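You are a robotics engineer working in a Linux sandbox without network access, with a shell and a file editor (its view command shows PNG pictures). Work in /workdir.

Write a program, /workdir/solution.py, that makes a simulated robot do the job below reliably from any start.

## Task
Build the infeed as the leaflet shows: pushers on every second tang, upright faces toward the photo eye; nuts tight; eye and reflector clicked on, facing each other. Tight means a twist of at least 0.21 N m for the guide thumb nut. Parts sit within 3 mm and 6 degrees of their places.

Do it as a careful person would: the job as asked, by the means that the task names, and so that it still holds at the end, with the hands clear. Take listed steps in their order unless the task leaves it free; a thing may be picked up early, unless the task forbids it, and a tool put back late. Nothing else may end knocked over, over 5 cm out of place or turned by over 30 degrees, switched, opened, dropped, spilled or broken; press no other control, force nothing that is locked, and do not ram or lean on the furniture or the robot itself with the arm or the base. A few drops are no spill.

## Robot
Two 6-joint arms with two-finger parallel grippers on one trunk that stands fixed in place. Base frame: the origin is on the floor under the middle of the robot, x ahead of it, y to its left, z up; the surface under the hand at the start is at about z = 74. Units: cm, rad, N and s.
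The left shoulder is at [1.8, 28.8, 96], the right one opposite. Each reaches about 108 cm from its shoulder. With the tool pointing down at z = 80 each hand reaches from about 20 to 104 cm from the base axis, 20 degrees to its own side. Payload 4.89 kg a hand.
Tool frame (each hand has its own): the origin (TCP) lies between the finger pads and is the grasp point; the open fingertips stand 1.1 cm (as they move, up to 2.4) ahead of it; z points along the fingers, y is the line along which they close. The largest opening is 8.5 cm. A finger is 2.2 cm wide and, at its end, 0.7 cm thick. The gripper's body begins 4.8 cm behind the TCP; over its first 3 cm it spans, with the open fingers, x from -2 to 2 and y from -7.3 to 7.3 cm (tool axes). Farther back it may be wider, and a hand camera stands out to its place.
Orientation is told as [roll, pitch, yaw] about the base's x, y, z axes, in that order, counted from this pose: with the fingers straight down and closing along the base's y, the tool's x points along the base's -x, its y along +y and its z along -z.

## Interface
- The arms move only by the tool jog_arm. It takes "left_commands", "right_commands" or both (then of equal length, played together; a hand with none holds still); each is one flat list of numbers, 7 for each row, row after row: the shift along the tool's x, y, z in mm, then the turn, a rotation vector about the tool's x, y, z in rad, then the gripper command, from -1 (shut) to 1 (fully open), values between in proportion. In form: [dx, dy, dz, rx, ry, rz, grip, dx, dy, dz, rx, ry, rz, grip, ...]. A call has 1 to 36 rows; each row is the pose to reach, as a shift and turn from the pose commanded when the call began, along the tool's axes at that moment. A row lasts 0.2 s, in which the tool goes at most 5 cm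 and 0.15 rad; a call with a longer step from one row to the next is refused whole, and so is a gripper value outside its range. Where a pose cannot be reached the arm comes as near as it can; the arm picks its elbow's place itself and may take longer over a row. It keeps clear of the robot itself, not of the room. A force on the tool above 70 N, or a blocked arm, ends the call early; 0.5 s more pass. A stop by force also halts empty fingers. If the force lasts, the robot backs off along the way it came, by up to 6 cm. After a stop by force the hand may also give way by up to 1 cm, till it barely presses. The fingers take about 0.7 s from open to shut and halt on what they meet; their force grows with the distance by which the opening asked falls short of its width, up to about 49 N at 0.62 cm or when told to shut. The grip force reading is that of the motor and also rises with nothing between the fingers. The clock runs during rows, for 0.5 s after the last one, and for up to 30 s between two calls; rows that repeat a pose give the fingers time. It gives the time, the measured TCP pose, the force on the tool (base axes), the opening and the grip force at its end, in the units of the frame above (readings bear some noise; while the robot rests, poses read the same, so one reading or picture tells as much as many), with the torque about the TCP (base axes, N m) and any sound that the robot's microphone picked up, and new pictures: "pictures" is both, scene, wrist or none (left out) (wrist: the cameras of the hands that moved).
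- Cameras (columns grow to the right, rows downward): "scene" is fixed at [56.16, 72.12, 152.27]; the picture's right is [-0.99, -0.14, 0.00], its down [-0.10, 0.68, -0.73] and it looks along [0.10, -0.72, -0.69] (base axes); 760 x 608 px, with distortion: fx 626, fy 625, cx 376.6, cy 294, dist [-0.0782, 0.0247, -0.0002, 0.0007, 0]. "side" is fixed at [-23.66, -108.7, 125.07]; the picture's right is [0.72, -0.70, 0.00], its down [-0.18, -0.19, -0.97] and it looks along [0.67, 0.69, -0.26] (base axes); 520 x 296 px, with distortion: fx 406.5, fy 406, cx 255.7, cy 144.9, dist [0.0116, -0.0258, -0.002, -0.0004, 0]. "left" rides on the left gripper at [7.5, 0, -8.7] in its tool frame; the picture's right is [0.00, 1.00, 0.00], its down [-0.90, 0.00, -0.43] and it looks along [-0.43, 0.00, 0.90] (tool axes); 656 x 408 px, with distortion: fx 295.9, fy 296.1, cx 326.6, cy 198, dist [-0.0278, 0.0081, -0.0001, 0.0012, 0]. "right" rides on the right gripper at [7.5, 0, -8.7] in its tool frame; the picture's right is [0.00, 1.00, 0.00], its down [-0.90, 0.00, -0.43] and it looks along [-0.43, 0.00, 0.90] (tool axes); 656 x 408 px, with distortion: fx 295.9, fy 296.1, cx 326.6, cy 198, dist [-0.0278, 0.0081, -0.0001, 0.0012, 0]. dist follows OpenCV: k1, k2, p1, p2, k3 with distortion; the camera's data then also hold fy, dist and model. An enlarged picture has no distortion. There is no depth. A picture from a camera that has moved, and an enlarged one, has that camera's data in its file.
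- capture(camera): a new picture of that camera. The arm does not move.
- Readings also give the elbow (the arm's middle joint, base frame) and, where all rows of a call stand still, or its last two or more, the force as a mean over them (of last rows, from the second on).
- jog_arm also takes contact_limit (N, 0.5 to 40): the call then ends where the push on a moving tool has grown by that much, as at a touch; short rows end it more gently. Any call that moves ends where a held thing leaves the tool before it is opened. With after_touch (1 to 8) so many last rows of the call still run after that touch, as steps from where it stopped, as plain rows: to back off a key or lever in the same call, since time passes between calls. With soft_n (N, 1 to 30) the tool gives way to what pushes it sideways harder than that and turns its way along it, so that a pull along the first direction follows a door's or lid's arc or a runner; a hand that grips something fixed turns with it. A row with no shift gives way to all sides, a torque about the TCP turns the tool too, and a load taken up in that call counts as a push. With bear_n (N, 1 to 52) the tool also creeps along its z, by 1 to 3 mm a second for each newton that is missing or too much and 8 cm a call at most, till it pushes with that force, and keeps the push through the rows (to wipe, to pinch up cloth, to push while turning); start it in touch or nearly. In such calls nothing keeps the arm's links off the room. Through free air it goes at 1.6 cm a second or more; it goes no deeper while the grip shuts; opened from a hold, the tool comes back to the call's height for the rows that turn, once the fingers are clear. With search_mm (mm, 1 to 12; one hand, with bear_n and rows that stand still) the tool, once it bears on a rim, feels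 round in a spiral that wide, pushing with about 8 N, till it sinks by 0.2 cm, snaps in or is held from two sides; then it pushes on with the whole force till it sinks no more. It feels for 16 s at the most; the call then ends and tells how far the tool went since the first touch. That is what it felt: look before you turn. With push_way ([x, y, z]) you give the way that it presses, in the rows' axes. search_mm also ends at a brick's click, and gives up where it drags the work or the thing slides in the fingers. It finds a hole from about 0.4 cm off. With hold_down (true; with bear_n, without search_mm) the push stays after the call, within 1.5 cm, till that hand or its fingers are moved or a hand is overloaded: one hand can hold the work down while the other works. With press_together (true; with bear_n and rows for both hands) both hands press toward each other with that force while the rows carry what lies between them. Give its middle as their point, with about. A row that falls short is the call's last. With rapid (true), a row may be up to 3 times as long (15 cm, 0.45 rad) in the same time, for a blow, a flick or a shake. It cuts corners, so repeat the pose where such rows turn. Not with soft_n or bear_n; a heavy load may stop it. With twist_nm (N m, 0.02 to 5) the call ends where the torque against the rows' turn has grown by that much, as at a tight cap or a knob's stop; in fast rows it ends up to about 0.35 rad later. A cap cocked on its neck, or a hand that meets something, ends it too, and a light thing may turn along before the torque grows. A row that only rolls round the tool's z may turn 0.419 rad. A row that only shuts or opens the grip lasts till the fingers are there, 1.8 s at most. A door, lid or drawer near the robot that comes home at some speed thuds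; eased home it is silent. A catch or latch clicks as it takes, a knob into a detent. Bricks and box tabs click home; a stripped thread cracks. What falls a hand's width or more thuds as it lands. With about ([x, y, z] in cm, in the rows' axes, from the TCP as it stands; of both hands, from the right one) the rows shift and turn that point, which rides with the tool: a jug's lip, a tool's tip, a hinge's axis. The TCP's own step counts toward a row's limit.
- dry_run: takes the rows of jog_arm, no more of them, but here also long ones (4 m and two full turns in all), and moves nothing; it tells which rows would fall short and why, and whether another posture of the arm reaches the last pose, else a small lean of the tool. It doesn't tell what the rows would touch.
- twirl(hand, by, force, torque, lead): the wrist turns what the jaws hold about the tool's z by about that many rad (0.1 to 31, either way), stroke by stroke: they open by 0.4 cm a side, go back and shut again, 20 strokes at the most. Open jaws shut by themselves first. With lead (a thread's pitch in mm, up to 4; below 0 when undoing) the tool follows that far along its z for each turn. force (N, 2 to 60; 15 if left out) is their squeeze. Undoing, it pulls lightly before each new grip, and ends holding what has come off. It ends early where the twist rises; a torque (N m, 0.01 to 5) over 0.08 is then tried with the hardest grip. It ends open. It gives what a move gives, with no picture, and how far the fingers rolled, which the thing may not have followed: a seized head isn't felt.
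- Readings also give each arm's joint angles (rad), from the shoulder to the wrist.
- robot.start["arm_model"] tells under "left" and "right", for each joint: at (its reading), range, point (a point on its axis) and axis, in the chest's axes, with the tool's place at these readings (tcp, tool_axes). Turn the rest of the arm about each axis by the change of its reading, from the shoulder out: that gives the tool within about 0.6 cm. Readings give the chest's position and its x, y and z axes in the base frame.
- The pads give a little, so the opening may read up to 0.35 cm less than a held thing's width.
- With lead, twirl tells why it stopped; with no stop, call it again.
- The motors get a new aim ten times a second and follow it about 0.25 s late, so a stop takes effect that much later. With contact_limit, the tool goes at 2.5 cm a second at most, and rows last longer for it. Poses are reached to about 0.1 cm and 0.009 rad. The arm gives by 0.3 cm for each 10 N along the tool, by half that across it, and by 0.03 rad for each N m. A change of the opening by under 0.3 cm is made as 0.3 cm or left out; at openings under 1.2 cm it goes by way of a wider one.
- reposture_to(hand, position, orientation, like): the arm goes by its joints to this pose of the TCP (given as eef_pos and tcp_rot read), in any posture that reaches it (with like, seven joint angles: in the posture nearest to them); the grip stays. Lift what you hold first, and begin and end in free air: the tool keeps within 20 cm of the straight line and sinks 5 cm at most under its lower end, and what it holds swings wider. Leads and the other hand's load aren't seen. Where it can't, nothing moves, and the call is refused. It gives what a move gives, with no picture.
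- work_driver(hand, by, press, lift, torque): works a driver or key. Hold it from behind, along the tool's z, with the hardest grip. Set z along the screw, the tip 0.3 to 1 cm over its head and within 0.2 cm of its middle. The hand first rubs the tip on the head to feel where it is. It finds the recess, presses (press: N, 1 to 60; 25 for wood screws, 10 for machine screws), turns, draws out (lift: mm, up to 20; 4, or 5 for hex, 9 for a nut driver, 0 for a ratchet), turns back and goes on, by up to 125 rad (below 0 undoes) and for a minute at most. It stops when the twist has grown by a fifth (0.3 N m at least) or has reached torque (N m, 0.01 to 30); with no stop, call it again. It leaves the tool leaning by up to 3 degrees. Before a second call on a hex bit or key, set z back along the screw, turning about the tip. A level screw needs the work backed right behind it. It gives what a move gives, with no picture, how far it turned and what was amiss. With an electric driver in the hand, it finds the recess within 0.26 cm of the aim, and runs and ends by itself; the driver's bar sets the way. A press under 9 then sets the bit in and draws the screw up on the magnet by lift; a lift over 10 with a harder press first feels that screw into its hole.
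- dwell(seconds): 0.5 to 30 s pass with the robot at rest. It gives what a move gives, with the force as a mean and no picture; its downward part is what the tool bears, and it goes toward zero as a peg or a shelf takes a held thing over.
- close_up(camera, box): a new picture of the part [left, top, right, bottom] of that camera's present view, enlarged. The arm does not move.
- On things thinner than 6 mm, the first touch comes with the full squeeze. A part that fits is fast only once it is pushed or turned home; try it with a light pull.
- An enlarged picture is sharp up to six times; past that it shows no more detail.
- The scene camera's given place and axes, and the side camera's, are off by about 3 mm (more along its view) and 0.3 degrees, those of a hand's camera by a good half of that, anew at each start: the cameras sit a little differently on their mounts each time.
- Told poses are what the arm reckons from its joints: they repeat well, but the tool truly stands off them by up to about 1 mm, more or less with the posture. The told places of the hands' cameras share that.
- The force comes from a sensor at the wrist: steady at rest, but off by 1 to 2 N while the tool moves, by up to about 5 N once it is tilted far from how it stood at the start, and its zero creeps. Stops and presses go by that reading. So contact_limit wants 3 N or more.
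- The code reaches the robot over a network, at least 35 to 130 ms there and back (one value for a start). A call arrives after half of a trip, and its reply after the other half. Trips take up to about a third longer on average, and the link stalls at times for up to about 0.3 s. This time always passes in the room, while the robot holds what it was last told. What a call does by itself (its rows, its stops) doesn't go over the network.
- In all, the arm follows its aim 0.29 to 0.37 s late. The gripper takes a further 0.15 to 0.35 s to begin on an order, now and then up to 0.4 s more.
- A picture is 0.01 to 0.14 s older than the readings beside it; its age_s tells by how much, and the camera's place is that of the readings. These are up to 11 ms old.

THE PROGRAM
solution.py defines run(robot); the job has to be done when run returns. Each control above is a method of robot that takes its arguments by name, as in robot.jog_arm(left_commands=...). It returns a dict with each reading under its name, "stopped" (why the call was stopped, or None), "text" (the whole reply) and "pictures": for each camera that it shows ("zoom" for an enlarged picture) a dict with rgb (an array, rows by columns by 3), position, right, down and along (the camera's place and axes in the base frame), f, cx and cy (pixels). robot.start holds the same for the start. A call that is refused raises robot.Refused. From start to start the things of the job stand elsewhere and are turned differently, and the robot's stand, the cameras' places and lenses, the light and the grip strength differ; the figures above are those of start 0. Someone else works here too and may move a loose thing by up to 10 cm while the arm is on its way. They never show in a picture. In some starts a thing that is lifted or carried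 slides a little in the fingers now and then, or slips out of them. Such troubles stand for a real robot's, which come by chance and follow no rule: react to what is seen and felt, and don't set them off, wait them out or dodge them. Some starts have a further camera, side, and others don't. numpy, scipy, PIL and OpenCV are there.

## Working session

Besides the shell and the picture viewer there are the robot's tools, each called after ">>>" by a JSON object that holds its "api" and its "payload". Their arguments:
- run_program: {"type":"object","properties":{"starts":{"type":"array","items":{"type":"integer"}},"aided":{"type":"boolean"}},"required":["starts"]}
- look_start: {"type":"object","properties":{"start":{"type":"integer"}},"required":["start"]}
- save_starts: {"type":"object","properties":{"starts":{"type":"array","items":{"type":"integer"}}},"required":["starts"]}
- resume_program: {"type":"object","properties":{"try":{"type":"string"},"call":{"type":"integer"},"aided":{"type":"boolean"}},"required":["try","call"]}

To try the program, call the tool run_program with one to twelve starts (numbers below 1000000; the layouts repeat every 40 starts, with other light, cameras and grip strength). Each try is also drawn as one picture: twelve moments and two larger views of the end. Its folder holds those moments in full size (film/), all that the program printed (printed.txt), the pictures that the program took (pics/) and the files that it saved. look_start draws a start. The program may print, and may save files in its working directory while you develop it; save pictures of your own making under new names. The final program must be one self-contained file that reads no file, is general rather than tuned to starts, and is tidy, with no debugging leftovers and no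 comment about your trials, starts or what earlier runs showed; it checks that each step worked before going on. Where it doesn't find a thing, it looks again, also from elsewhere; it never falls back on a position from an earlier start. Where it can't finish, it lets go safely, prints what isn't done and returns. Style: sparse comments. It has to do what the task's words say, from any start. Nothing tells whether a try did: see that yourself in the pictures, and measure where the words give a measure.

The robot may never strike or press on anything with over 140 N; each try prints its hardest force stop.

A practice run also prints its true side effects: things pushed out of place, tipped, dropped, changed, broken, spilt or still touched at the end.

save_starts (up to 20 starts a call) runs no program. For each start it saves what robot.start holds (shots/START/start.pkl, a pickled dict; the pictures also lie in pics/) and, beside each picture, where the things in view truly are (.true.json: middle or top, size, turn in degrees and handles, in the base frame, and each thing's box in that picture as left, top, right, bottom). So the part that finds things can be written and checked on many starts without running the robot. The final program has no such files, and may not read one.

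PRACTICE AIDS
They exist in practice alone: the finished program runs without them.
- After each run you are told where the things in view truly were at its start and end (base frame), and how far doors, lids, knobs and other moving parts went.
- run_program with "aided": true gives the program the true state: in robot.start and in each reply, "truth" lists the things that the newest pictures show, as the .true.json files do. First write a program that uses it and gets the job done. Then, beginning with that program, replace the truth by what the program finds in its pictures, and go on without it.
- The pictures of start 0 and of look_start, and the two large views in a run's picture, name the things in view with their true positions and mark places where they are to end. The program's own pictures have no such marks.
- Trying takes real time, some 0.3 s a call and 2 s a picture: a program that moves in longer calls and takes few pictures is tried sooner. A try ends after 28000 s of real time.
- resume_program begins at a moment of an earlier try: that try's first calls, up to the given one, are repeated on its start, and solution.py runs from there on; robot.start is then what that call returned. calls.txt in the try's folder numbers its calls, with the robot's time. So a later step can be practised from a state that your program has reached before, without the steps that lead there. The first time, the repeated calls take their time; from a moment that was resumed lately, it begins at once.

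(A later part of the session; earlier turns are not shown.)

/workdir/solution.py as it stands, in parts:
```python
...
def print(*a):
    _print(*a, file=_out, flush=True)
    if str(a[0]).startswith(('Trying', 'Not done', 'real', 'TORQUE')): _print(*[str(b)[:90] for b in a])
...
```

>>> {"api": "run_program", "payload": {"starts": [25,27,17,16,2,7,1,11,8,10,19,9]}}

```text
start 25: the program did not end by itself; ended at 360 s after 207 calls; force stops 0; side effects: none; picture: runs/012_start25/film.png
truly, at the start (base frame, cm): chain pusher middle [74.0, 8.5, 76.3], turned -97.0 degrees; chain pusher middle [66.7, 9.1, 76.3], turned 168.0 degrees; chain pusher middle [72.2, -12.3, 76.3], turned 12.0 degrees; chain pusher middle [72.1, -18.2, 76.3], turned 93.0 degrees; wear strip middle [83.9, 23.8, 74.6], turned 2.0 degrees; side guide middle [91.3, -23.1, 75.0], turned 0.0 degrees; wear strip middle [79.3, 44.2, 74.6], turned 69.0 degrees; side guide middle [89.9, -31.0, 75.0], turned 4.0 degrees; guide thumb nut middle [76.6, 2.1, 75.6], turned 162.0 degrees; guide thumb nut middle [79.5, 12.3, 75.6], turned -54.0 degrees; guide thumb nut middle [96.8, 5.6, 75.6], turned 136.0 degrees; guide thumb nut middle [65.9, 18.2, 75.6], turned -140.0 degrees; photo eye middle [84.3, -49.3, 75.2], turned 66.0 degrees; reflector middle [75.4, -4.6, 75.1], turned -127.0 degrees
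truly, at the end (base frame, cm): chain pusher middle [89.0, -2.2, 80.5], turned -90.0 degrees; chain pusher middle [89.0, 13.1, 80.5], turned -90.0 degrees; chain pusher middle [89.0, -9.7, 80.5], turned -90.0 degrees; chain pusher middle [89.0, 5.5, 80.5], turned -90.0 degrees; wear strip middle [92.5, 1.7, 79.1], turned -90.0 degrees; side guide middle [92.3, 1.7, 80.7], turned 90.0 degrees; wear strip middle [85.5, 1.6, 79.1], turned 90.0 degrees; side guide middle [85.7, 1.7, 80.7], turned -90.0 degrees; guide thumb nut middle [76.6, 2.1, 75.6], turned 162.0 degrees; guide thumb nut middle [79.5, 12.3, 75.6], turned -54.0 degrees; guide thumb nut middle [96.9, -1.3, 75.2], turned 165.0 degrees; guide thumb nut middle [65.9, 18.2, 75.6], turned -140.0 degrees; photo eye middle [84.3, -49.3, 75.2], turned 66.0 degrees; reflector middle [75.4, -4.6, 75.1], turned -127.0 degrees; leaflet middle [113.9, 2.1, 87.3], turned -88.0 degrees
Trying again: the thumb nut is no longer where it was
Trying again: the thumb nut is not between the fingers

start 27: the program ran to its end; ended at 1460 s after 414 calls; force stops 0; side effects: none; picture: runs/012_start27/film.png
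truly, at the start (base frame, cm): chain pusher middle [59.4, 30.1, 76.3], turned 0.0 degrees; chain pusher middle [65.6, 18.3, 76.3], turned 26.0 degrees; chain pusher middle [88.4, 25.9, 76.3], turned -127.0 degrees; chain pusher middle [79.8, 1.9, 76.3], turned -30.0 degrees; wear strip middle [68.2, 40.1, 74.6], turned -11.0 degrees; side guide middle [68.8, -4.3, 75.0], turned 7.0 degrees; wear strip middle [84.9, 54.4, 74.6], turned -179.0 degrees; side guide middle [76.3, -28.3, 75.0], turned -84.0 degrees; guide thumb nut middle [92.3, 3.8, 75.6], turned -148.0 degrees; guide thumb nut middle [69.0, -27.1, 75.6], turned -76.0 degrees; guide thumb nut middle [88.0, 19.4, 75.6], turned -9.0 degrees; guide thumb nut middle [85.8, -7.7, 75.6], turned -27.0 degrees; photo eye middle [100.0, -13.6, 75.2], turned 31.0 degrees; reflector middle [58.3, -17.6, 75.1], turned -161.0 degrees
truly, at the end (base frame, cm): chain pusher middle [79.0, 25.5, 80.5], turned -90.0 degrees; chain pusher middle [79.0, 10.2, 80.5], turned -90.0 degrees; chain pusher middle [79.0, 17.9, 80.5], turned -90.0 degrees; chain pusher middle [79.0, 33.1, 80.5], turned -90.0 degrees; wear strip middle [75.5, 21.6, 79.1], turned 90.0 degrees; side guide middle [82.3, 21.7, 80.7], turned 90.0 degrees; wear strip middle [82.6, 21.7, 79.1], turned -90.0 degrees; side guide middle [75.8, 21.7, 80.7], turned -90.0 degrees; guide thumb nut middle [82.5, 30.2, 81.7], turned 35.0 degrees; guide thumb nut middle [75.5, 13.2, 81.7], turned 19.0 degrees; guide thumb nut middle [82.5, 13.2, 81.7], turned -99.0 degrees; guide thumb nut middle [75.5, 30.2, 81.7], turned -114.0 degrees; photo eye middle [83.2, 5.5, 81.5], turned -90.0 degrees; reflector middle [75.2, 5.5, 81.5], turned -90.0 degrees
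Trying again: the thumb nut is no longer where it was
TORQUE 0.005:0.17 0.017:0.18 0.030:0.26 0.042:0.20 0.054:0.16 0.066:0.21 0.077:0.15 0.089:0.15 0.105:0.20 0.117:0.34 0.129:0.19
real time 3518 cpu 230

start 17: the program did not end by itself; ended at 379 s after 206 calls; force stops 0; side effects: infeed rail is still touched; picture: runs/012_start17/film.png
truly, at the start (base frame, cm): chain pusher middle [55.9, 8.4, 76.3], turned 124.0 degrees; chain pusher middle [75.8, 24.5, 76.3], turned 144.0 degrees; chain pusher middle [86.9, 11.5, 76.3], turned -39.0 degrees; chain pusher middle [55.0, -9.5, 76.3], turned 99.0 degrees; wear strip middle [74.8, 31.8, 74.6], turned 178.0 degrees; side guide middle [82.9, -16.0, 75.0], turned -2.0 degrees; wear strip middle [73.5, 48.7, 74.6], turned 175.0 degrees; side guide middle [84.5, -28.3, 75.0], turned 172.0 degrees; guide thumb nut middle [68.1, -5.8, 75.6], turned -62.0 degrees; guide thumb nut middle [71.6, 10.4, 75.6], turned -85.0 degrees; guide thumb nut middle [68.8, 0.3, 75.6], turned 53.0 degrees; guide thumb nut middle [87.2, 5.2, 75.6], turned -39.0 degrees; photo eye middle [80.9, -40.2, 75.2], turned -160.0 degrees; reflector middle [61.8, 7.7, 75.1], turned 25.0 degrees
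truly, at the end (base frame, cm): chain pusher middle [79.0, 18.1, 80.5], turned -90.0 degrees; chain pusher middle [79.0, 2.9, 80.5], turned -90.0 degrees; chain pusher middle [79.0, 10.5, 80.5], turned -90.0 degrees; chain pusher middle [79.0, -4.8, 80.5], turned -90.0 degrees; wear strip middle [82.5, 6.7, 79.1], turned -90.0 degrees; side guide middle [82.3, 6.7, 82.7], turned 90.0 degrees; wear strip middle [75.5, 6.7, 79.1], turned 90.0 degrees; side guide middle [75.8, 6.7, 80.7], turned -90.0 degrees; guide thumb nut middle [68.1, -5.8, 75.6], turned -62.0 degrees; guide thumb nut middle [71.6, 10.4, 75.6], turned -85.0 degrees; guide thumb nut middle [68.8, 0.3, 75.6], turned 53.0 degrees; guide thumb nut middle [87.2, 5.2, 75.6], turned -39.0 degrees; photo eye middle [80.9, -40.2, 75.2], turned -160.0 degrees; reflector middle [61.8, 7.7, 75.1], turned 25.0 degrees; leaflet middle [105.6, 13.6, 87.3], turned -100.0 degrees

start 16: the program ran to its end; ended at 1578 s after 458 calls; force stops 0; side effects: none; picture: runs/012_start16/film.png
truly, at the start (base frame, cm): chain pusher middle [56.5, 3.2, 76.3], turned 82.0 degrees; chain pusher middle [61.2, 0.1, 76.3], turned -68.0 degrees; chain pusher middle [61.7, -6.1, 76.3], turned -180.0 degrees; chain pusher middle [66.5, -1.4, 76.3], turned -109.0 degrees; wear strip middle [68.6, 21.1, 74.6], turned -7.0 degrees; side guide middle [68.0, -31.5, 75.0], turned -91.0 degrees; wear strip middle [70.2, 42.4, 74.6], turned -26.0 degrees; side guide middle [101.8, -33.2, 75.0], turned 99.0 degrees; guide thumb nut middle [55.6, -34.1, 75.6], turned 93.0 degrees; guide thumb nut middle [63.7, 8.9, 75.6], turned -18.0 degrees; guide thumb nut middle [82.6, -32.6, 75.6], turned -143.0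 degrees; guide thumb nut middle [90.1, -19.4, 75.6], turned -94.0 degrees; photo eye middle [85.8, -47.0, 75.2], turned 6.0 degrees; reflector middle [52.1, -9.3, 75.1], turned 119.0 degrees
truly, at the end (base frame, cm): chain pusher middle [79.0, 5.5, 80.5], turned -90.0 degrees; chain pusher middle [79.0, 13.1, 80.5], turned -90.0 degrees; chain pusher middle [79.0, -9.7, 80.5], turned -90.0 degrees; chain pusher middle [79.0, -2.1, 80.5], turned -90.0 degrees; wear strip middle [82.5, 1.7, 79.1], turned -90.0 degrees; side guide middle [75.8, 1.7, 80.7], turned -90.0 degrees; wear strip middle [75.5, 1.7, 79.1], turned 90.0 degrees; side guide middle [82.3, 1.7, 80.7], turned 90.0 degrees; guide thumb nut middle [82.5, -6.8, 81.7], turned 3.0 degrees; guide thumb nut middle [75.5, 10.2, 81.7], turned 74.0 degrees; guide thumb nut middle [75.5, -6.8, 81.7], turned 132.0 degrees; guide thumb nut middle [82.5, 10.2, 81.7], turned 180.0 degrees; photo eye middle [83.2, -14.5, 81.5], turned -90.0 degrees; reflector middle [75.2, -14.5, 81.5], turned -90.0 degrees
Trying again: the wear strip did not come up freely
Trying again: the right arm was stopped on its way: stopped in row 6 (right hand): the held thing left t
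Trying again: the side guide did not come up freely
TORQUE 0.003:0.18 0.016:0.18 0.029:0.19 0.042:0.20 0.054:0.20 0.066:0.23 0.077:0.27 0.091:0.32 0.103:0.20 0.115:0.23 0.126:0.27
Trying again: the thumb nut is not between the fingers
Trying again: the right arm was stopped on its way: stopped in row 5 (right hand): the held thing left t
real time 3726 cpu 259

start 2: the program ran to its end; ended at 1315 s after 366 calls; force stops 0; side effects: none; picture: runs/012_start2/film.png
truly, at the start (base frame, cm): chain pusher middle [66.9, 13.3, 76.3], turned -14.0 degrees; chain pusher middle [61.4, 8.6, 76.3], turned -1.0 degrees; chain pusher middle [68.0, 4.3, 76.3], turned 73.0 degrees; chain pusher middle [62.9, -1.8, 76.3], turned -100.0 degrees; wear strip middle [83.7, 25.6, 74.6], turned -179.0 degrees; side guide middle [73.6, -14.9, 75.0], turned -4.0 degrees; wear strip middle [77.2, 41.0, 74.6], turned -153.0 degrees; side guide middle [70.9, -24.6, 75.0], turned -10.0 degrees; guide thumb nut middle [69.5, -32.0, 75.6], turned 153.0 degrees; guide thumb nut middle [67.2, 19.7, 75.6], turned -9.0 degrees; guide thumb nut middle [74.8, -5.4, 75.6], turned 90.0 degrees; guide thumb nut middle [73.6, 4.8, 75.6], turned 27.0 degrees; photo eye middle [98.2, -29.3, 75.2], turned -160.0 degrees; reflector middle [87.2, -34.3, 75.1], turned 169.0 degrees
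truly, at the end (base frame, cm): chain pusher middle [84.0, 2.9, 80.5], turned -90.0 degrees; chain pusher middle [84.0, -4.7, 80.5], turned -90.0 degrees; chain pusher middle [84.0, 18.1, 80.5], turned -90.0 degrees; chain pusher middle [84.0, 10.5, 80.5], turned -90.0 degrees; wear strip middle [87.5, 6.7, 79.1], turned 90.0 degrees; side guide middle [87.2, 6.7, 80.7], turned 90.0 degrees; wear strip middle [80.5, 6.7, 79.1], turned 90.0 degrees; side guide middle [80.8, 6.7, 80.7], turned -90.0 degrees; guide thumb nut middle [87.5, -1.8, 81.7], turned 62.0 degrees; guide thumb nut middle [80.5, -1.8, 81.7], turned 81.0 degrees; guide thumb nut middle [80.5, 15.2, 81.7], turned 88.0 degrees; guide thumb nut middle [87.5, 15.2, 81.7], turned -59.0 degrees; photo eye middle [88.2, -9.5, 81.5], turned -90.0 degrees; reflector middle [80.2, -9.5, 81.5], turned -90.0 degrees
TORQUE 0.004:0.11 0.014:0.18 0.033:0.23 0.046:0.19 0.058:0.29 0.070:0.20 0.080:0.21 0.094:0.20 0.105:0.29 0.119:0.21 0.126:0.20
real time 3455 cpu 232

start 7: the program ran to its end; ended at 1394 s after 381 calls; force stops 0; side effects: none; picture: runs/012_start7/film.png
truly, at the start (base frame, cm): chain pusher middle [58.8, 19.8, 76.3], turned 79.0 degrees; chain pusher middle [68.4, 3.6, 76.3], turned -97.0 degrees; chain pusher middle [58.9, 5.1, 76.3], turned -137.0 degrees; chain pusher middle [91.4, -4.1, 76.3], turned 7.0 degrees; wear strip middle [76.2, 19.7, 74.6], turned 14.0 degrees; side guide middle [67.7, -21.6, 75.0], turned 1.0 degrees; wear strip middle [82.6, 38.3, 74.6], turned 35.0 degrees; side guide middle [82.0, -31.1, 75.0], turned -11.0 degrees; guide thumb nut middle [70.6, -7.5, 75.6], turned 136.0 degrees; guide thumb nut middle [61.9, -37.7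, 75.6], turned -123.0 degrees; guide thumb nut middle [70.8, 10.1, 75.6], turned 66.0 degrees; guide thumb nut middle [88.2, -12.8, 75.6], turned 139.0 degrees; photo eye middle [70.0, -40.4, 75.2], turned 132.0 degrees; reflector middle [97.0, -39.0, 75.1], turned -173.0 degrees
truly, at the end (base frame, cm): chain pusher middle [79.0, 5.5, 80.5], turned -90.0 degrees; chain pusher middle [79.0, -2.1, 80.5], turned -90.0 degrees; chain pusher middle [79.0, 13.1, 80.5], turned -90.0 degrees; chain pusher middle [79.0, -9.7, 80.5], turned -90.0 degrees; wear strip middle [75.5, 1.7, 79.1], turned -90.0 degrees; side guide middle [82.3, 1.6, 80.7], turned 90.0 degrees; wear strip middle [82.5, 1.7, 79.1], turned 90.0 degrees; side guide middle [75.8, 1.7, 80.7], turned -90.0 degrees; guide thumb nut middle [75.5, 10.2, 81.7], turned 50.0 degrees; guide thumb nut middle [82.5, -6.8, 81.7], turned 146.0 degrees; guide thumb nut middle [75.5, -6.8, 81.7], turned 161.0 degrees; guide thumb nut middle [82.5, 10.2, 81.7], turned 140.0 degrees; photo eye middle [83.2, -14.5, 81.5], turned -90.0 degrees; reflector middle [75.2, -14.5, 81.5], turned -90.0 degrees
TORQUE 0.004:0.08 0.016:0.20 0.028:0.25 0.042:0.20 0.054:0.37 0.067:0.40 0.077:0.41
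Trying again: the thumb nut has slid between the fingers
real time 3476 cpu 229

start 1: the program ran to its end; ended at 1317 s after 353 calls; force stops 0; side effects: none; picture: runs/012_start1/film.png
truly, at the start (base frame, cm): chain pusher middle [65.1, 7.8, 76.3], turned -45.0 degrees; chain pusher middle [59.3, 14.3, 76.3], turned 19.0 degrees; chain pusher middle [59.0, -4.9, 76.3], turned 64.0 degrees; chain pusher middle [69.2, -5.5, 76.3], turned 108.0 degrees; wear strip middle [72.6, 26.1, 74.6], turned -7.0 degrees; side guide middle [82.2, -20.3, 75.0], turned -6.0 degrees; wear strip middle [77.6, 41.6, 74.6], turned 151.0 degrees; side guide middle [71.0, -29.3, 75.0], turned -2.0 degrees; guide thumb nut middle [63.5, -13.2, 75.6], turned 132.0 degrees; guide thumb nut middle [65.9, 1.4, 75.6], turned 143.0 degrees; guide thumb nut middle [62.9, -23.9, 75.6], turned -47.0 degrees; guide thumb nut middle [86.9, 5.2, 75.6], turned 3.0 degrees; photo eye middle [60.0, -39.0, 75.2], turned -59.0 degrees; reflector middle [85.8, -42.3, 75.1], turned -3.0 degrees; leaflet middle [104.7, 7.7, 87.3], turned -86.0 degrees
truly, at the end (base frame, cm): chain pusher middle [79.0, -9.7, 80.5], turned -90.0 degrees; chain pusher middle [79.0, -2.1, 80.5], turned -90.0 degrees; chain pusher middle [79.0, 5.4, 80.5], turned -90.0 degrees; chain pusher middle [79.0, 13.1, 80.5], turned -90.0 degrees; wear strip middle [75.5, 1.7, 79.1], turned 90.0 degrees; side guide middle [82.3, 1.7, 80.7], turned 90.0 degrees; wear strip middle [82.5, 1.7, 79.1], turned 90.0 degrees; side guide middle [75.7, 1.6, 80.7], turned -90.0 degrees; guide thumb nut middle [75.5, 10.2, 81.7], turned -138.0 degrees; guide thumb nut middle [75.5, -6.8, 81.7], turned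 147.0 degrees; guide thumb nut middle [82.5, -6.8, 81.7], turned -133.0 degrees; guide thumb nut middle [82.5, 10.2, 81.7], turned -174.0 degrees; photo eye middle [83.2, -14.5, 81.5], turned -90.0 degrees; reflector middle [75.2, -14.5, 81.5], turned -90.0 degrees
TORQUE 0.004:0.11 0.014:0.22 0.027:0.27 0.040:0.22 0.053:0.19 0.063:0.17 0.077:0.25 0.088:0.24 0.100:0.32 0.110:0.25 0.124:0.34
real time 3495 cpu 247

start 11: the program did not end by itself; ended at 200 s after 120 calls; force stops 0; side effects: infeed strip is still touched; picture: runs/012_start11/film.png
truly, at the start (base frame, cm): chain pusher middle [57.4, 23.7, 76.3], turned -2.0 degrees; chain pusher middle [61.9, 14.9, 76.3], turned 158.0 degrees; chain pusher middle [66.0, 2.2, 76.3], turned 92.0 degrees; chain pusher middle [57.2, 4.6, 76.3], turned 73.0 degrees; wear strip middle [74.1, 31.4, 74.6], turned 5.0 degrees; side guide middle [79.7, -12.9, 75.0], turned 0.0 degrees; wear strip middle [73.2, 47.8, 74.6], turned -3.0 degrees; side guide middle [75.7, -26.8, 75.0], turned 2.0 degrees; guide thumb nut middle [56.0, -0.7, 75.6], turned -126.0 degrees; guide thumb nut middle [60.6, -7.5, 75.6], turned 171.0 degrees; guide thumb nut middle [69.0, 13.2, 75.6], turned 72.0 degrees; guide thumb nut middle [70.3, 24.8, 75.6], turned 97.0 degrees; photo eye middle [91.2, -36.3, 75.2], turned -141.0 degrees; reflector middle [86.1, -21.0, 75.1], turned 66.0 degrees
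truly, at the end (base frame, cm): chain pusher middle [79.0, 18.1, 80.5], turned -90.0 degrees; chain pusher middle [79.0, 2.9, 80.5], turned -90.0 degrees; chain pusher middle [79.0, 10.5, 80.5], turned -90.0 degrees; chain pusher middle [79.0, -4.7, 80.5], turned -90.0 degrees; wear strip middle [82.5, 6.7, 86.2], turned 90.0 degrees; side guide middle [79.7, -12.9, 75.0], turned 0.0 degrees; wear strip middle [73.2, 47.8, 74.6], turned -3.0 degrees; side guide middle [75.7, -26.8, 75.0], turned 2.0 degrees; guide thumb nut middle [56.0, -0.7, 75.6], turned -126.0 degrees; guide thumb nut middle [60.6, -7.5, 75.6], turned 171.0 degrees; guide thumb nut middle [69.0, 13.2, 75.6], turned 72.0 degrees; guide thumb nut middle [70.3, 24.8, 75.6], turned 97.0 degrees; photo eye middle [91.2, -36.3, 75.2], turned -141.0 degrees; reflector middle [86.1, -21.0, 75.1], turned 66.0 degrees; leaflet middle [101.8, 14.4, 87.3], turned -86.0 degrees

start 8: the program did not end by itself; ended at 257 s after 157 calls; force stops 0; side effects: infeed rail is still touched; picture: runs/012_start8/film.png
truly, at the start (base frame, cm): chain pusher middle [63.5, 19.4, 76.3], turned -134.0 degrees; chain pusher middle [66.2, 10.4, 76.3], turned -108.0 degrees; chain pusher middle [60.0, 8.4, 76.3], turned -58.0 degrees; chain pusher middle [60.3, -12.6, 76.3], turned 150.0 degrees; wear strip middle [68.7, 28.0, 74.6], turned -2.0 degrees; side guide middle [72.1, -19.4, 75.0], turned -4.0 degrees; wear strip middle [73.4, 51.1, 74.6], turned 88.0 degrees; side guide middle [71.0, -28.7, 75.0], turned 2.0 degrees; guide thumb nut middle [53.1, 16.2, 75.6], turned 67.0 degrees; guide thumb nut middle [55.1, 5.8, 75.6], turned 97.0 degrees; guide thumb nut middle [58.3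, 22.0, 75.6], turned 164.0 degrees; guide thumb nut middle [52.0, -3.5, 75.6], turned 9.0 degrees; photo eye middle [53.4, -11.8, 75.2], turned -117.0 degrees; reflector middle [59.8, -42.5, 75.1], turned -152.0 degrees
truly, at the end (base frame, cm): chain pusher middle [74.0, 10.5, 80.5], turned -90.0 degrees; chain pusher middle [74.0, -4.8, 80.5], turned -90.0 degrees; chain pusher middle [74.0, 2.8, 80.5], turned -90.0 degrees; chain pusher middle [74.0, 18.1, 80.5], turned -90.0 degrees; wear strip middle [70.5, 6.7, 79.1], turned -90.0 degrees; side guide middle [77.1, 6.5, 82.7], turned 90.0 degrees; wear strip middle [77.5, 6.6, 79.1], turned 90.0 degrees; side guide middle [71.0, -28.7, 75.0], turned 2.0 degrees; guide thumb nut middle [53.1, 16.2, 75.6], turned 67.0 degrees; guide thumb nut middle [55.1, 5.8, 75.6], turned 97.0 degrees; guide thumb nut middle [58.3, 22.0, 75.6], turned 164.0 degrees; guide thumb nut middle [52.0, -3.5, 75.6], turned 9.0 degrees; photo eye middle [53.4, -11.8, 75.2], turned -117.0 degrees; reflector middle [59.8, -42.5, 75.1], turned -152.0 degrees; leaflet middle [99.9, 9.8, 87.3], turned -77.0 degrees

start 10: the program ran to its end; ended at 1354 s after 427 calls; force stops 0; side effects: none; picture: runs/012_start10/film.png
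truly, at the start (base frame, cm): chain pusher middle [75.3, 5.4, 76.3], turned -155.0 degrees; chain pusher middle [64.7, 10.8, 76.3], turned -33.0 degrees; chain pusher middle [62.8, 3.3, 76.3], turned 129.0 degrees; chain pusher middle [75.5, -0.9, 76.3], turned -44.0 degrees; wear strip middle [80.8, 24.6, 74.6], turned -16.0 degrees; side guide middle [82.4, -23.9, 75.0], turned 7.0 degrees; wear strip middle [88.4, 39.9, 74.6], turned 164.0 degrees; side guide middle [79.3, -30.1, 75.0], turned 0.0 degrees; guide thumb nut middle [72.3, -11.8, 75.6], turned 92.0 degrees; guide thumb nut middle [61.3, -13.2, 75.6], turned -143.0 degrees; guide thumb nut middle [71.7, -37.1, 75.6], turned -130.0 degrees; guide thumb nut middle [98.9, -7.0, 75.6], turned 34.0 degrees; photo eye middle [66.1, -46.1, 75.2], turned 14.0 degrees; reflector middle [89.1, -38.1, 75.1], turned 120.0 degrees
truly, at the end (base frame, cm): chain pusher middle [84.0, 5.4, 80.5], turned -90.0 degrees; chain pusher middle [84.0, -9.8, 80.5], turned -90.0 degrees; chain pusher middle [84.0, -2.1, 80.5], turned -90.0 degrees; chain pusher middle [84.0, 13.1, 80.5], turned -90.0 degrees; wear strip middle [87.5, 1.7, 79.1], turned -90.0 degrees; side guide middle [87.3, 1.7, 80.7], turned 90.0 degrees; wear strip middle [80.5, 1.6, 79.1], turned -90.0 degrees; side guide middle [80.7, 1.7, 80.7], turned -90.0 degrees; guide thumb nut middle [80.5, 10.2, 81.7], turned 4.0 degrees; guide thumb nut middle [87.5, 10.2, 81.7], turned -47.0 degrees; guide thumb nut middle [80.5, -6.8, 81.7], turned -131.0 degrees; guide thumb nut middle [97.5, -16.9, 75.2], turned 7.0 degrees; photo eye middle [88.2, -14.5, 81.5], turned -90.0 degrees; reflector middle [80.2, -14.5, 81.5], turned -90.0 degrees
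TORQUE 0.011:0.20 0.023:0.17 0.035:0.15 0.045:0.36 0.058:0.19 0.068:0.18 0.080:0.40 0.091:0.28 0.101:0.21 0.113:0.24 0.127:0.35
Trying again: the thumb nut is not between the fingers
Trying again: the right arm was stopped on its way: stopped in row 15 (right hand): the held thing left 
real time 3493 cpu 295

start 19: the program did not end by itself; ended at 243 s after 139 calls; force stops 0; side effects: infeed strip is still touched; picture: runs/012_start19/film.png
truly, at the start (base frame, cm): chain pusher middle [60.9, 33.5, 76.3], turned 109.0 degrees; chain pusher middle [67.6, 9.6, 76.3], turned 56.0 degrees; chain pusher middle [57.2, 12.8, 76.3], turned 10.0 degrees; chain pusher middle [54.4, 1.5, 76.3], turned -143.0 degrees; wear strip middle [77.7, 31.9, 74.6], turned -4.0 degrees; side guide middle [74.2, -9.8, 75.0], turned 3.0 degrees; wear strip middle [82.4, 53.2, 74.6], turned -67.0 degrees; side guide middle [103.4, -17.7, 75.0], turned 10.0 degrees; guide thumb nut middle [61.3, 19.0, 75.6], turned -50.0 degrees; guide thumb nut middle [62.5, -0.6, 75.6], turned -138.0 degrees; guide thumb nut middle [61.1, 28.4, 75.6], turned -89.0 degrees; guide thumb nut middle [87.8, 3.4, 75.6], turned -24.0 degrees; photo eye middle [79.3, -27.9, 75.2], turned 5.0 degrees; reflector middle [59.8, -18.7, 75.1], turned -66.0 degrees
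truly, at the end (base frame, cm): chain pusher middle [79.0, 15.5, 80.5], turned -90.0 degrees; chain pusher middle [79.0, 7.9, 80.5], turned -90.0 degrees; chain pusher middle [79.0, 23.1, 80.5], turned -90.0 degrees; chain pusher middle [79.0, 0.2, 80.5], turned -90.0 degrees; wear strip middle [75.6, 11.7, 86.2], turned -90.0 degrees; side guide middle [74.2, -9.8, 75.0], turned 3.0 degrees; wear strip middle [82.6, 11.7, 79.1], turned -90.0 degrees; side guide middle [103.4, -17.7, 75.0], turned 10.0 degrees; guide thumb nut middle [61.3, 19.0, 75.6], turned -50.0 degrees; guide thumb nut middle [62.5, -0.6, 75.6], turned -138.0 degrees; guide thumb nut middle [61.1, 28.4, 75.6], turned -89.0 degrees; guide thumb nut middle [87.8, 3.4, 75.6], turned -24.0 degrees; photo eye middle [79.3, -27.9, 75.2], turned 5.0 degrees; reflector middle [59.8, -18.7, 75.1], turned -66.0 degrees; leaflet middle [107.9, 14.5, 87.3], turned -95.0 degrees

start 9: the simulator could not run this start; take another
```

```bash
cd /workdir; dmesg 2>/dev/null | tail -3; cat /sys/fs/cgroup/memory.events 2>/dev/null; grep -n twirl runs/011_start0/calls.txt | head -4
cat > dev/x_torque.py <<'EOF'

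def run(robot):
    readings = dict(robot.start)
    def tq(r): return r['right_ft_torque'][2]
    def nut():
        r = robot.capture(camera='scene')
        c = [t for t in r['truth'] if 'nut' in t['name'] and t['centre'][2] > 80]
        return (c[0]['yaw'], c[0]['centre'][2]) if c else None
    t0 = tq(robot.start); print('zero', t0, nut())
    for _ in range(3):
        r = robot.twirl(hand='right', by=31, force=20, lead=1.25)
        print(r['text'].split('\n')[-4:], nut())
        if r['stopped']: break
    r = robot.jog_arm(right_commands=[0,0,0,0,0,0,-1]*3)
    print(r['right_joint angles'], r['right_finger_force'])
    for k in range(40):
        r = robot.jog_arm(right_commands=[0,0,0,0,0,0.05,-1]*2)
        a = tq(r) - t0; d = robot.dwell(seconds=2)
        print(k, round(r['right_tcp_rot'][2], 3), round(a, 3), round(tq(d) - t0, 3), nut() if k % 3 == 0 else '', [l for l in r['text'].split('\n') if 'heard' in l], r['stopped'])
        if abs(a) > 0.9: break
EOF
cp dev/x_torque.py solution.py
```

```text
213:213 435.9 s twirl
214:214 502.6 s twirl
215:215 527.4 s twirl
235:235 622.9 s twirl
```

>>> {"api": "resume_program", "payload": {"try": "011_start0", "call": 213, "aided": true}}

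```text
start 0: the program ran to its end; ended at 708 s after 100 calls; force stops 0; side effects: infeed nut is still touched; picture: runs/013_start0/film.png
truly, at the start (base frame, cm): chain pusher middle [62.6, -3.7, 76.3], turned 34.0 degrees; chain pusher middle [57.1, 7.7, 76.3], turned 16.0 degrees; chain pusher middle [61.2, -15.4, 76.3], turned 132.0 degrees; chain pusher middle [58.4, -9.0, 76.3], turned 151.0 degrees; wear strip middle [70.2, 20.1, 74.6], turned -11.0 degrees; side guide middle [73.1, -23.5, 75.0], turned 166.0 degrees; wear strip middle [77.7, 31.3, 74.6], turned 173.0 degrees; side guide middle [65.4, -31.5, 75.0], turned -1.0 degrees; guide thumb nut middle [62.5, 1.8, 75.6], turned -24.0 degrees; guide thumb nut middle [91.3, -33.7, 75.6], turned 9.0 degrees; guide thumb nut middle [56.1, -38.4, 75.6], turned 169.0 degrees; guide thumb nut middle [54.0, -22.1, 75.6], turned 52.0 degrees; photo eye middle [73.0, -52.1, 75.2], turned -130.0 degrees; reflector middle [77.5, -41.4, 75.1], turned 175.0 degrees
truly, at the end (base frame, cm): chain pusher middle [74.0, -7.1, 80.5], turned -90.0 degrees; chain pusher middle [74.0, -14.7, 80.5], turned -90.0 degrees; chain pusher middle [74.0, 0.5, 80.5], turned -90.0 degrees; chain pusher middle [74.0, 8.1, 80.5], turned -90.0 degrees; wear strip middle [70.6, -3.3, 79.1], turned 90.0 degrees; side guide middle [70.7, -3.4, 80.7], turned -90.0 degrees; wear strip middle [77.5, -3.3, 79.1], turned 90.0 degrees; side guide middle [77.3, -3.3, 80.7], turned 90.0 degrees; guide thumb nut middle [62.5, 1.8, 75.6], turned -24.0 degrees; guide thumb nut middle [70.5, -11.8, 81.7], turned 84.0 degrees; guide thumb nut middle [56.1, -38.4, 75.6], turned 169.0 degrees; guide thumb nut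 middle [54.0, -22.1, 75.6], turned 52.0 degrees; photo eye middle [73.0, -52.1, 75.2], turned -130.0 degrees; reflector middle [77.5, -41.4, 75.1], turned 175.0 degrees; leaflet middle [102.1, 3.0, 87.3], turned -98.0 degrees
zero 0.01 (-10.0, 82.0)
['chest position: [-0.0, -0.01, 96.01]', 'chest axes: [[1.0, 0.0, 0.0], [0.0, 1.0, 0.0], [0.0, 0.0, 1.0]]', 'fingers rolled: 15.708', 'strokes: 6'] (171.0, 81.7)
['chest axes: [[1.0, 0.0, 0.0], [0.0, 1.0, 0.0], [0.0, 0.0, 1.0]]', 'fingers rolled: 1.606', 'strokes: 5', 'stopped: it turns too hard, or the strokes slip, at about 0.57 N m'] (95.0, 81.7)
[0.251, 0.672, 0.0, 1.436, 2.105, 1.578, 0.173] 49.1
0 0.044 0.44 0.17 (95.0, 81.7) [] None
1 -0.005 0.42 -0.04  [] None
2 -0.056 0.38 0.05  [] None
3 -0.112 0.37 0.14 (94.0, 81.7) [] None
4 -0.157 0.4 0.22  [] None
5 -0.208 0.36 0.29  [] None
6 -0.257 0.47 0.27 (93.0, 81.7) [] None
7 -0.307 0.48 0.11  [] None
8 -0.36 0.4 0.18  [] None
9 -0.416 0.26 0.03 (92.0, 81.7) [] None
10 -0.464 0.05 -0.1  [] None
11 -0.512 0.3 0.17  [] None
12 -0.558 0.28 0.18 (91.0, 81.7) [] None
13 -0.611 0.37 0.19  [] None
14 -0.665 0.31 0.13  [] None
15 -0.714 0.11 0.08 (91.0, 81.7) [] None
16 -0.763 0.35 0.18  [] None
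17 -0.806 0.45 0.19  [] None
18 -0.857 0.44 0.14 (90.0, 81.7) [] None
19 -0.908 0.42 0.13  [] None
20 -0.956 0.41 0.16  [] None
21 -1.009 0.28 0.1 (89.0, 81.7) [] None
22 -1.056 0.38 0.14  [] None
23 -1.105 0.42 0.16  [] None
24 -1.154 0.43 0.12 (88.0, 81.7) [] None
25 -1.206 0.43 0.06  [] None
26 -1.26 0.31 0.03  [] None
27 -1.305 0.32 0.08 (87.0, 81.7) [] None
28 -1.362 0.32 0.06  [] None
29 -1.409 0.42 0.1  [] None
30 -1.464 0.19 0.07 (87.0, 81.7) [] None
31 -1.51 0.33 0.16  [] None
32 -1.562 0.28 -0.02  [] None
33 -1.604 0.38 0.05 (86.0, 81.7) [] None
34 -1.653 0.39 0.18  [] None
35 -1.704 0.38 0.12  [] None
36 -1.751 0.5 0.16 (85.0, 81.7) [] None
37 -1.805 0.36 0.16  [] None
38 -1.864 0.12 0.07  [] None
39 -1.908 0.46 0.11 (84.0, 81.7) [] None
```

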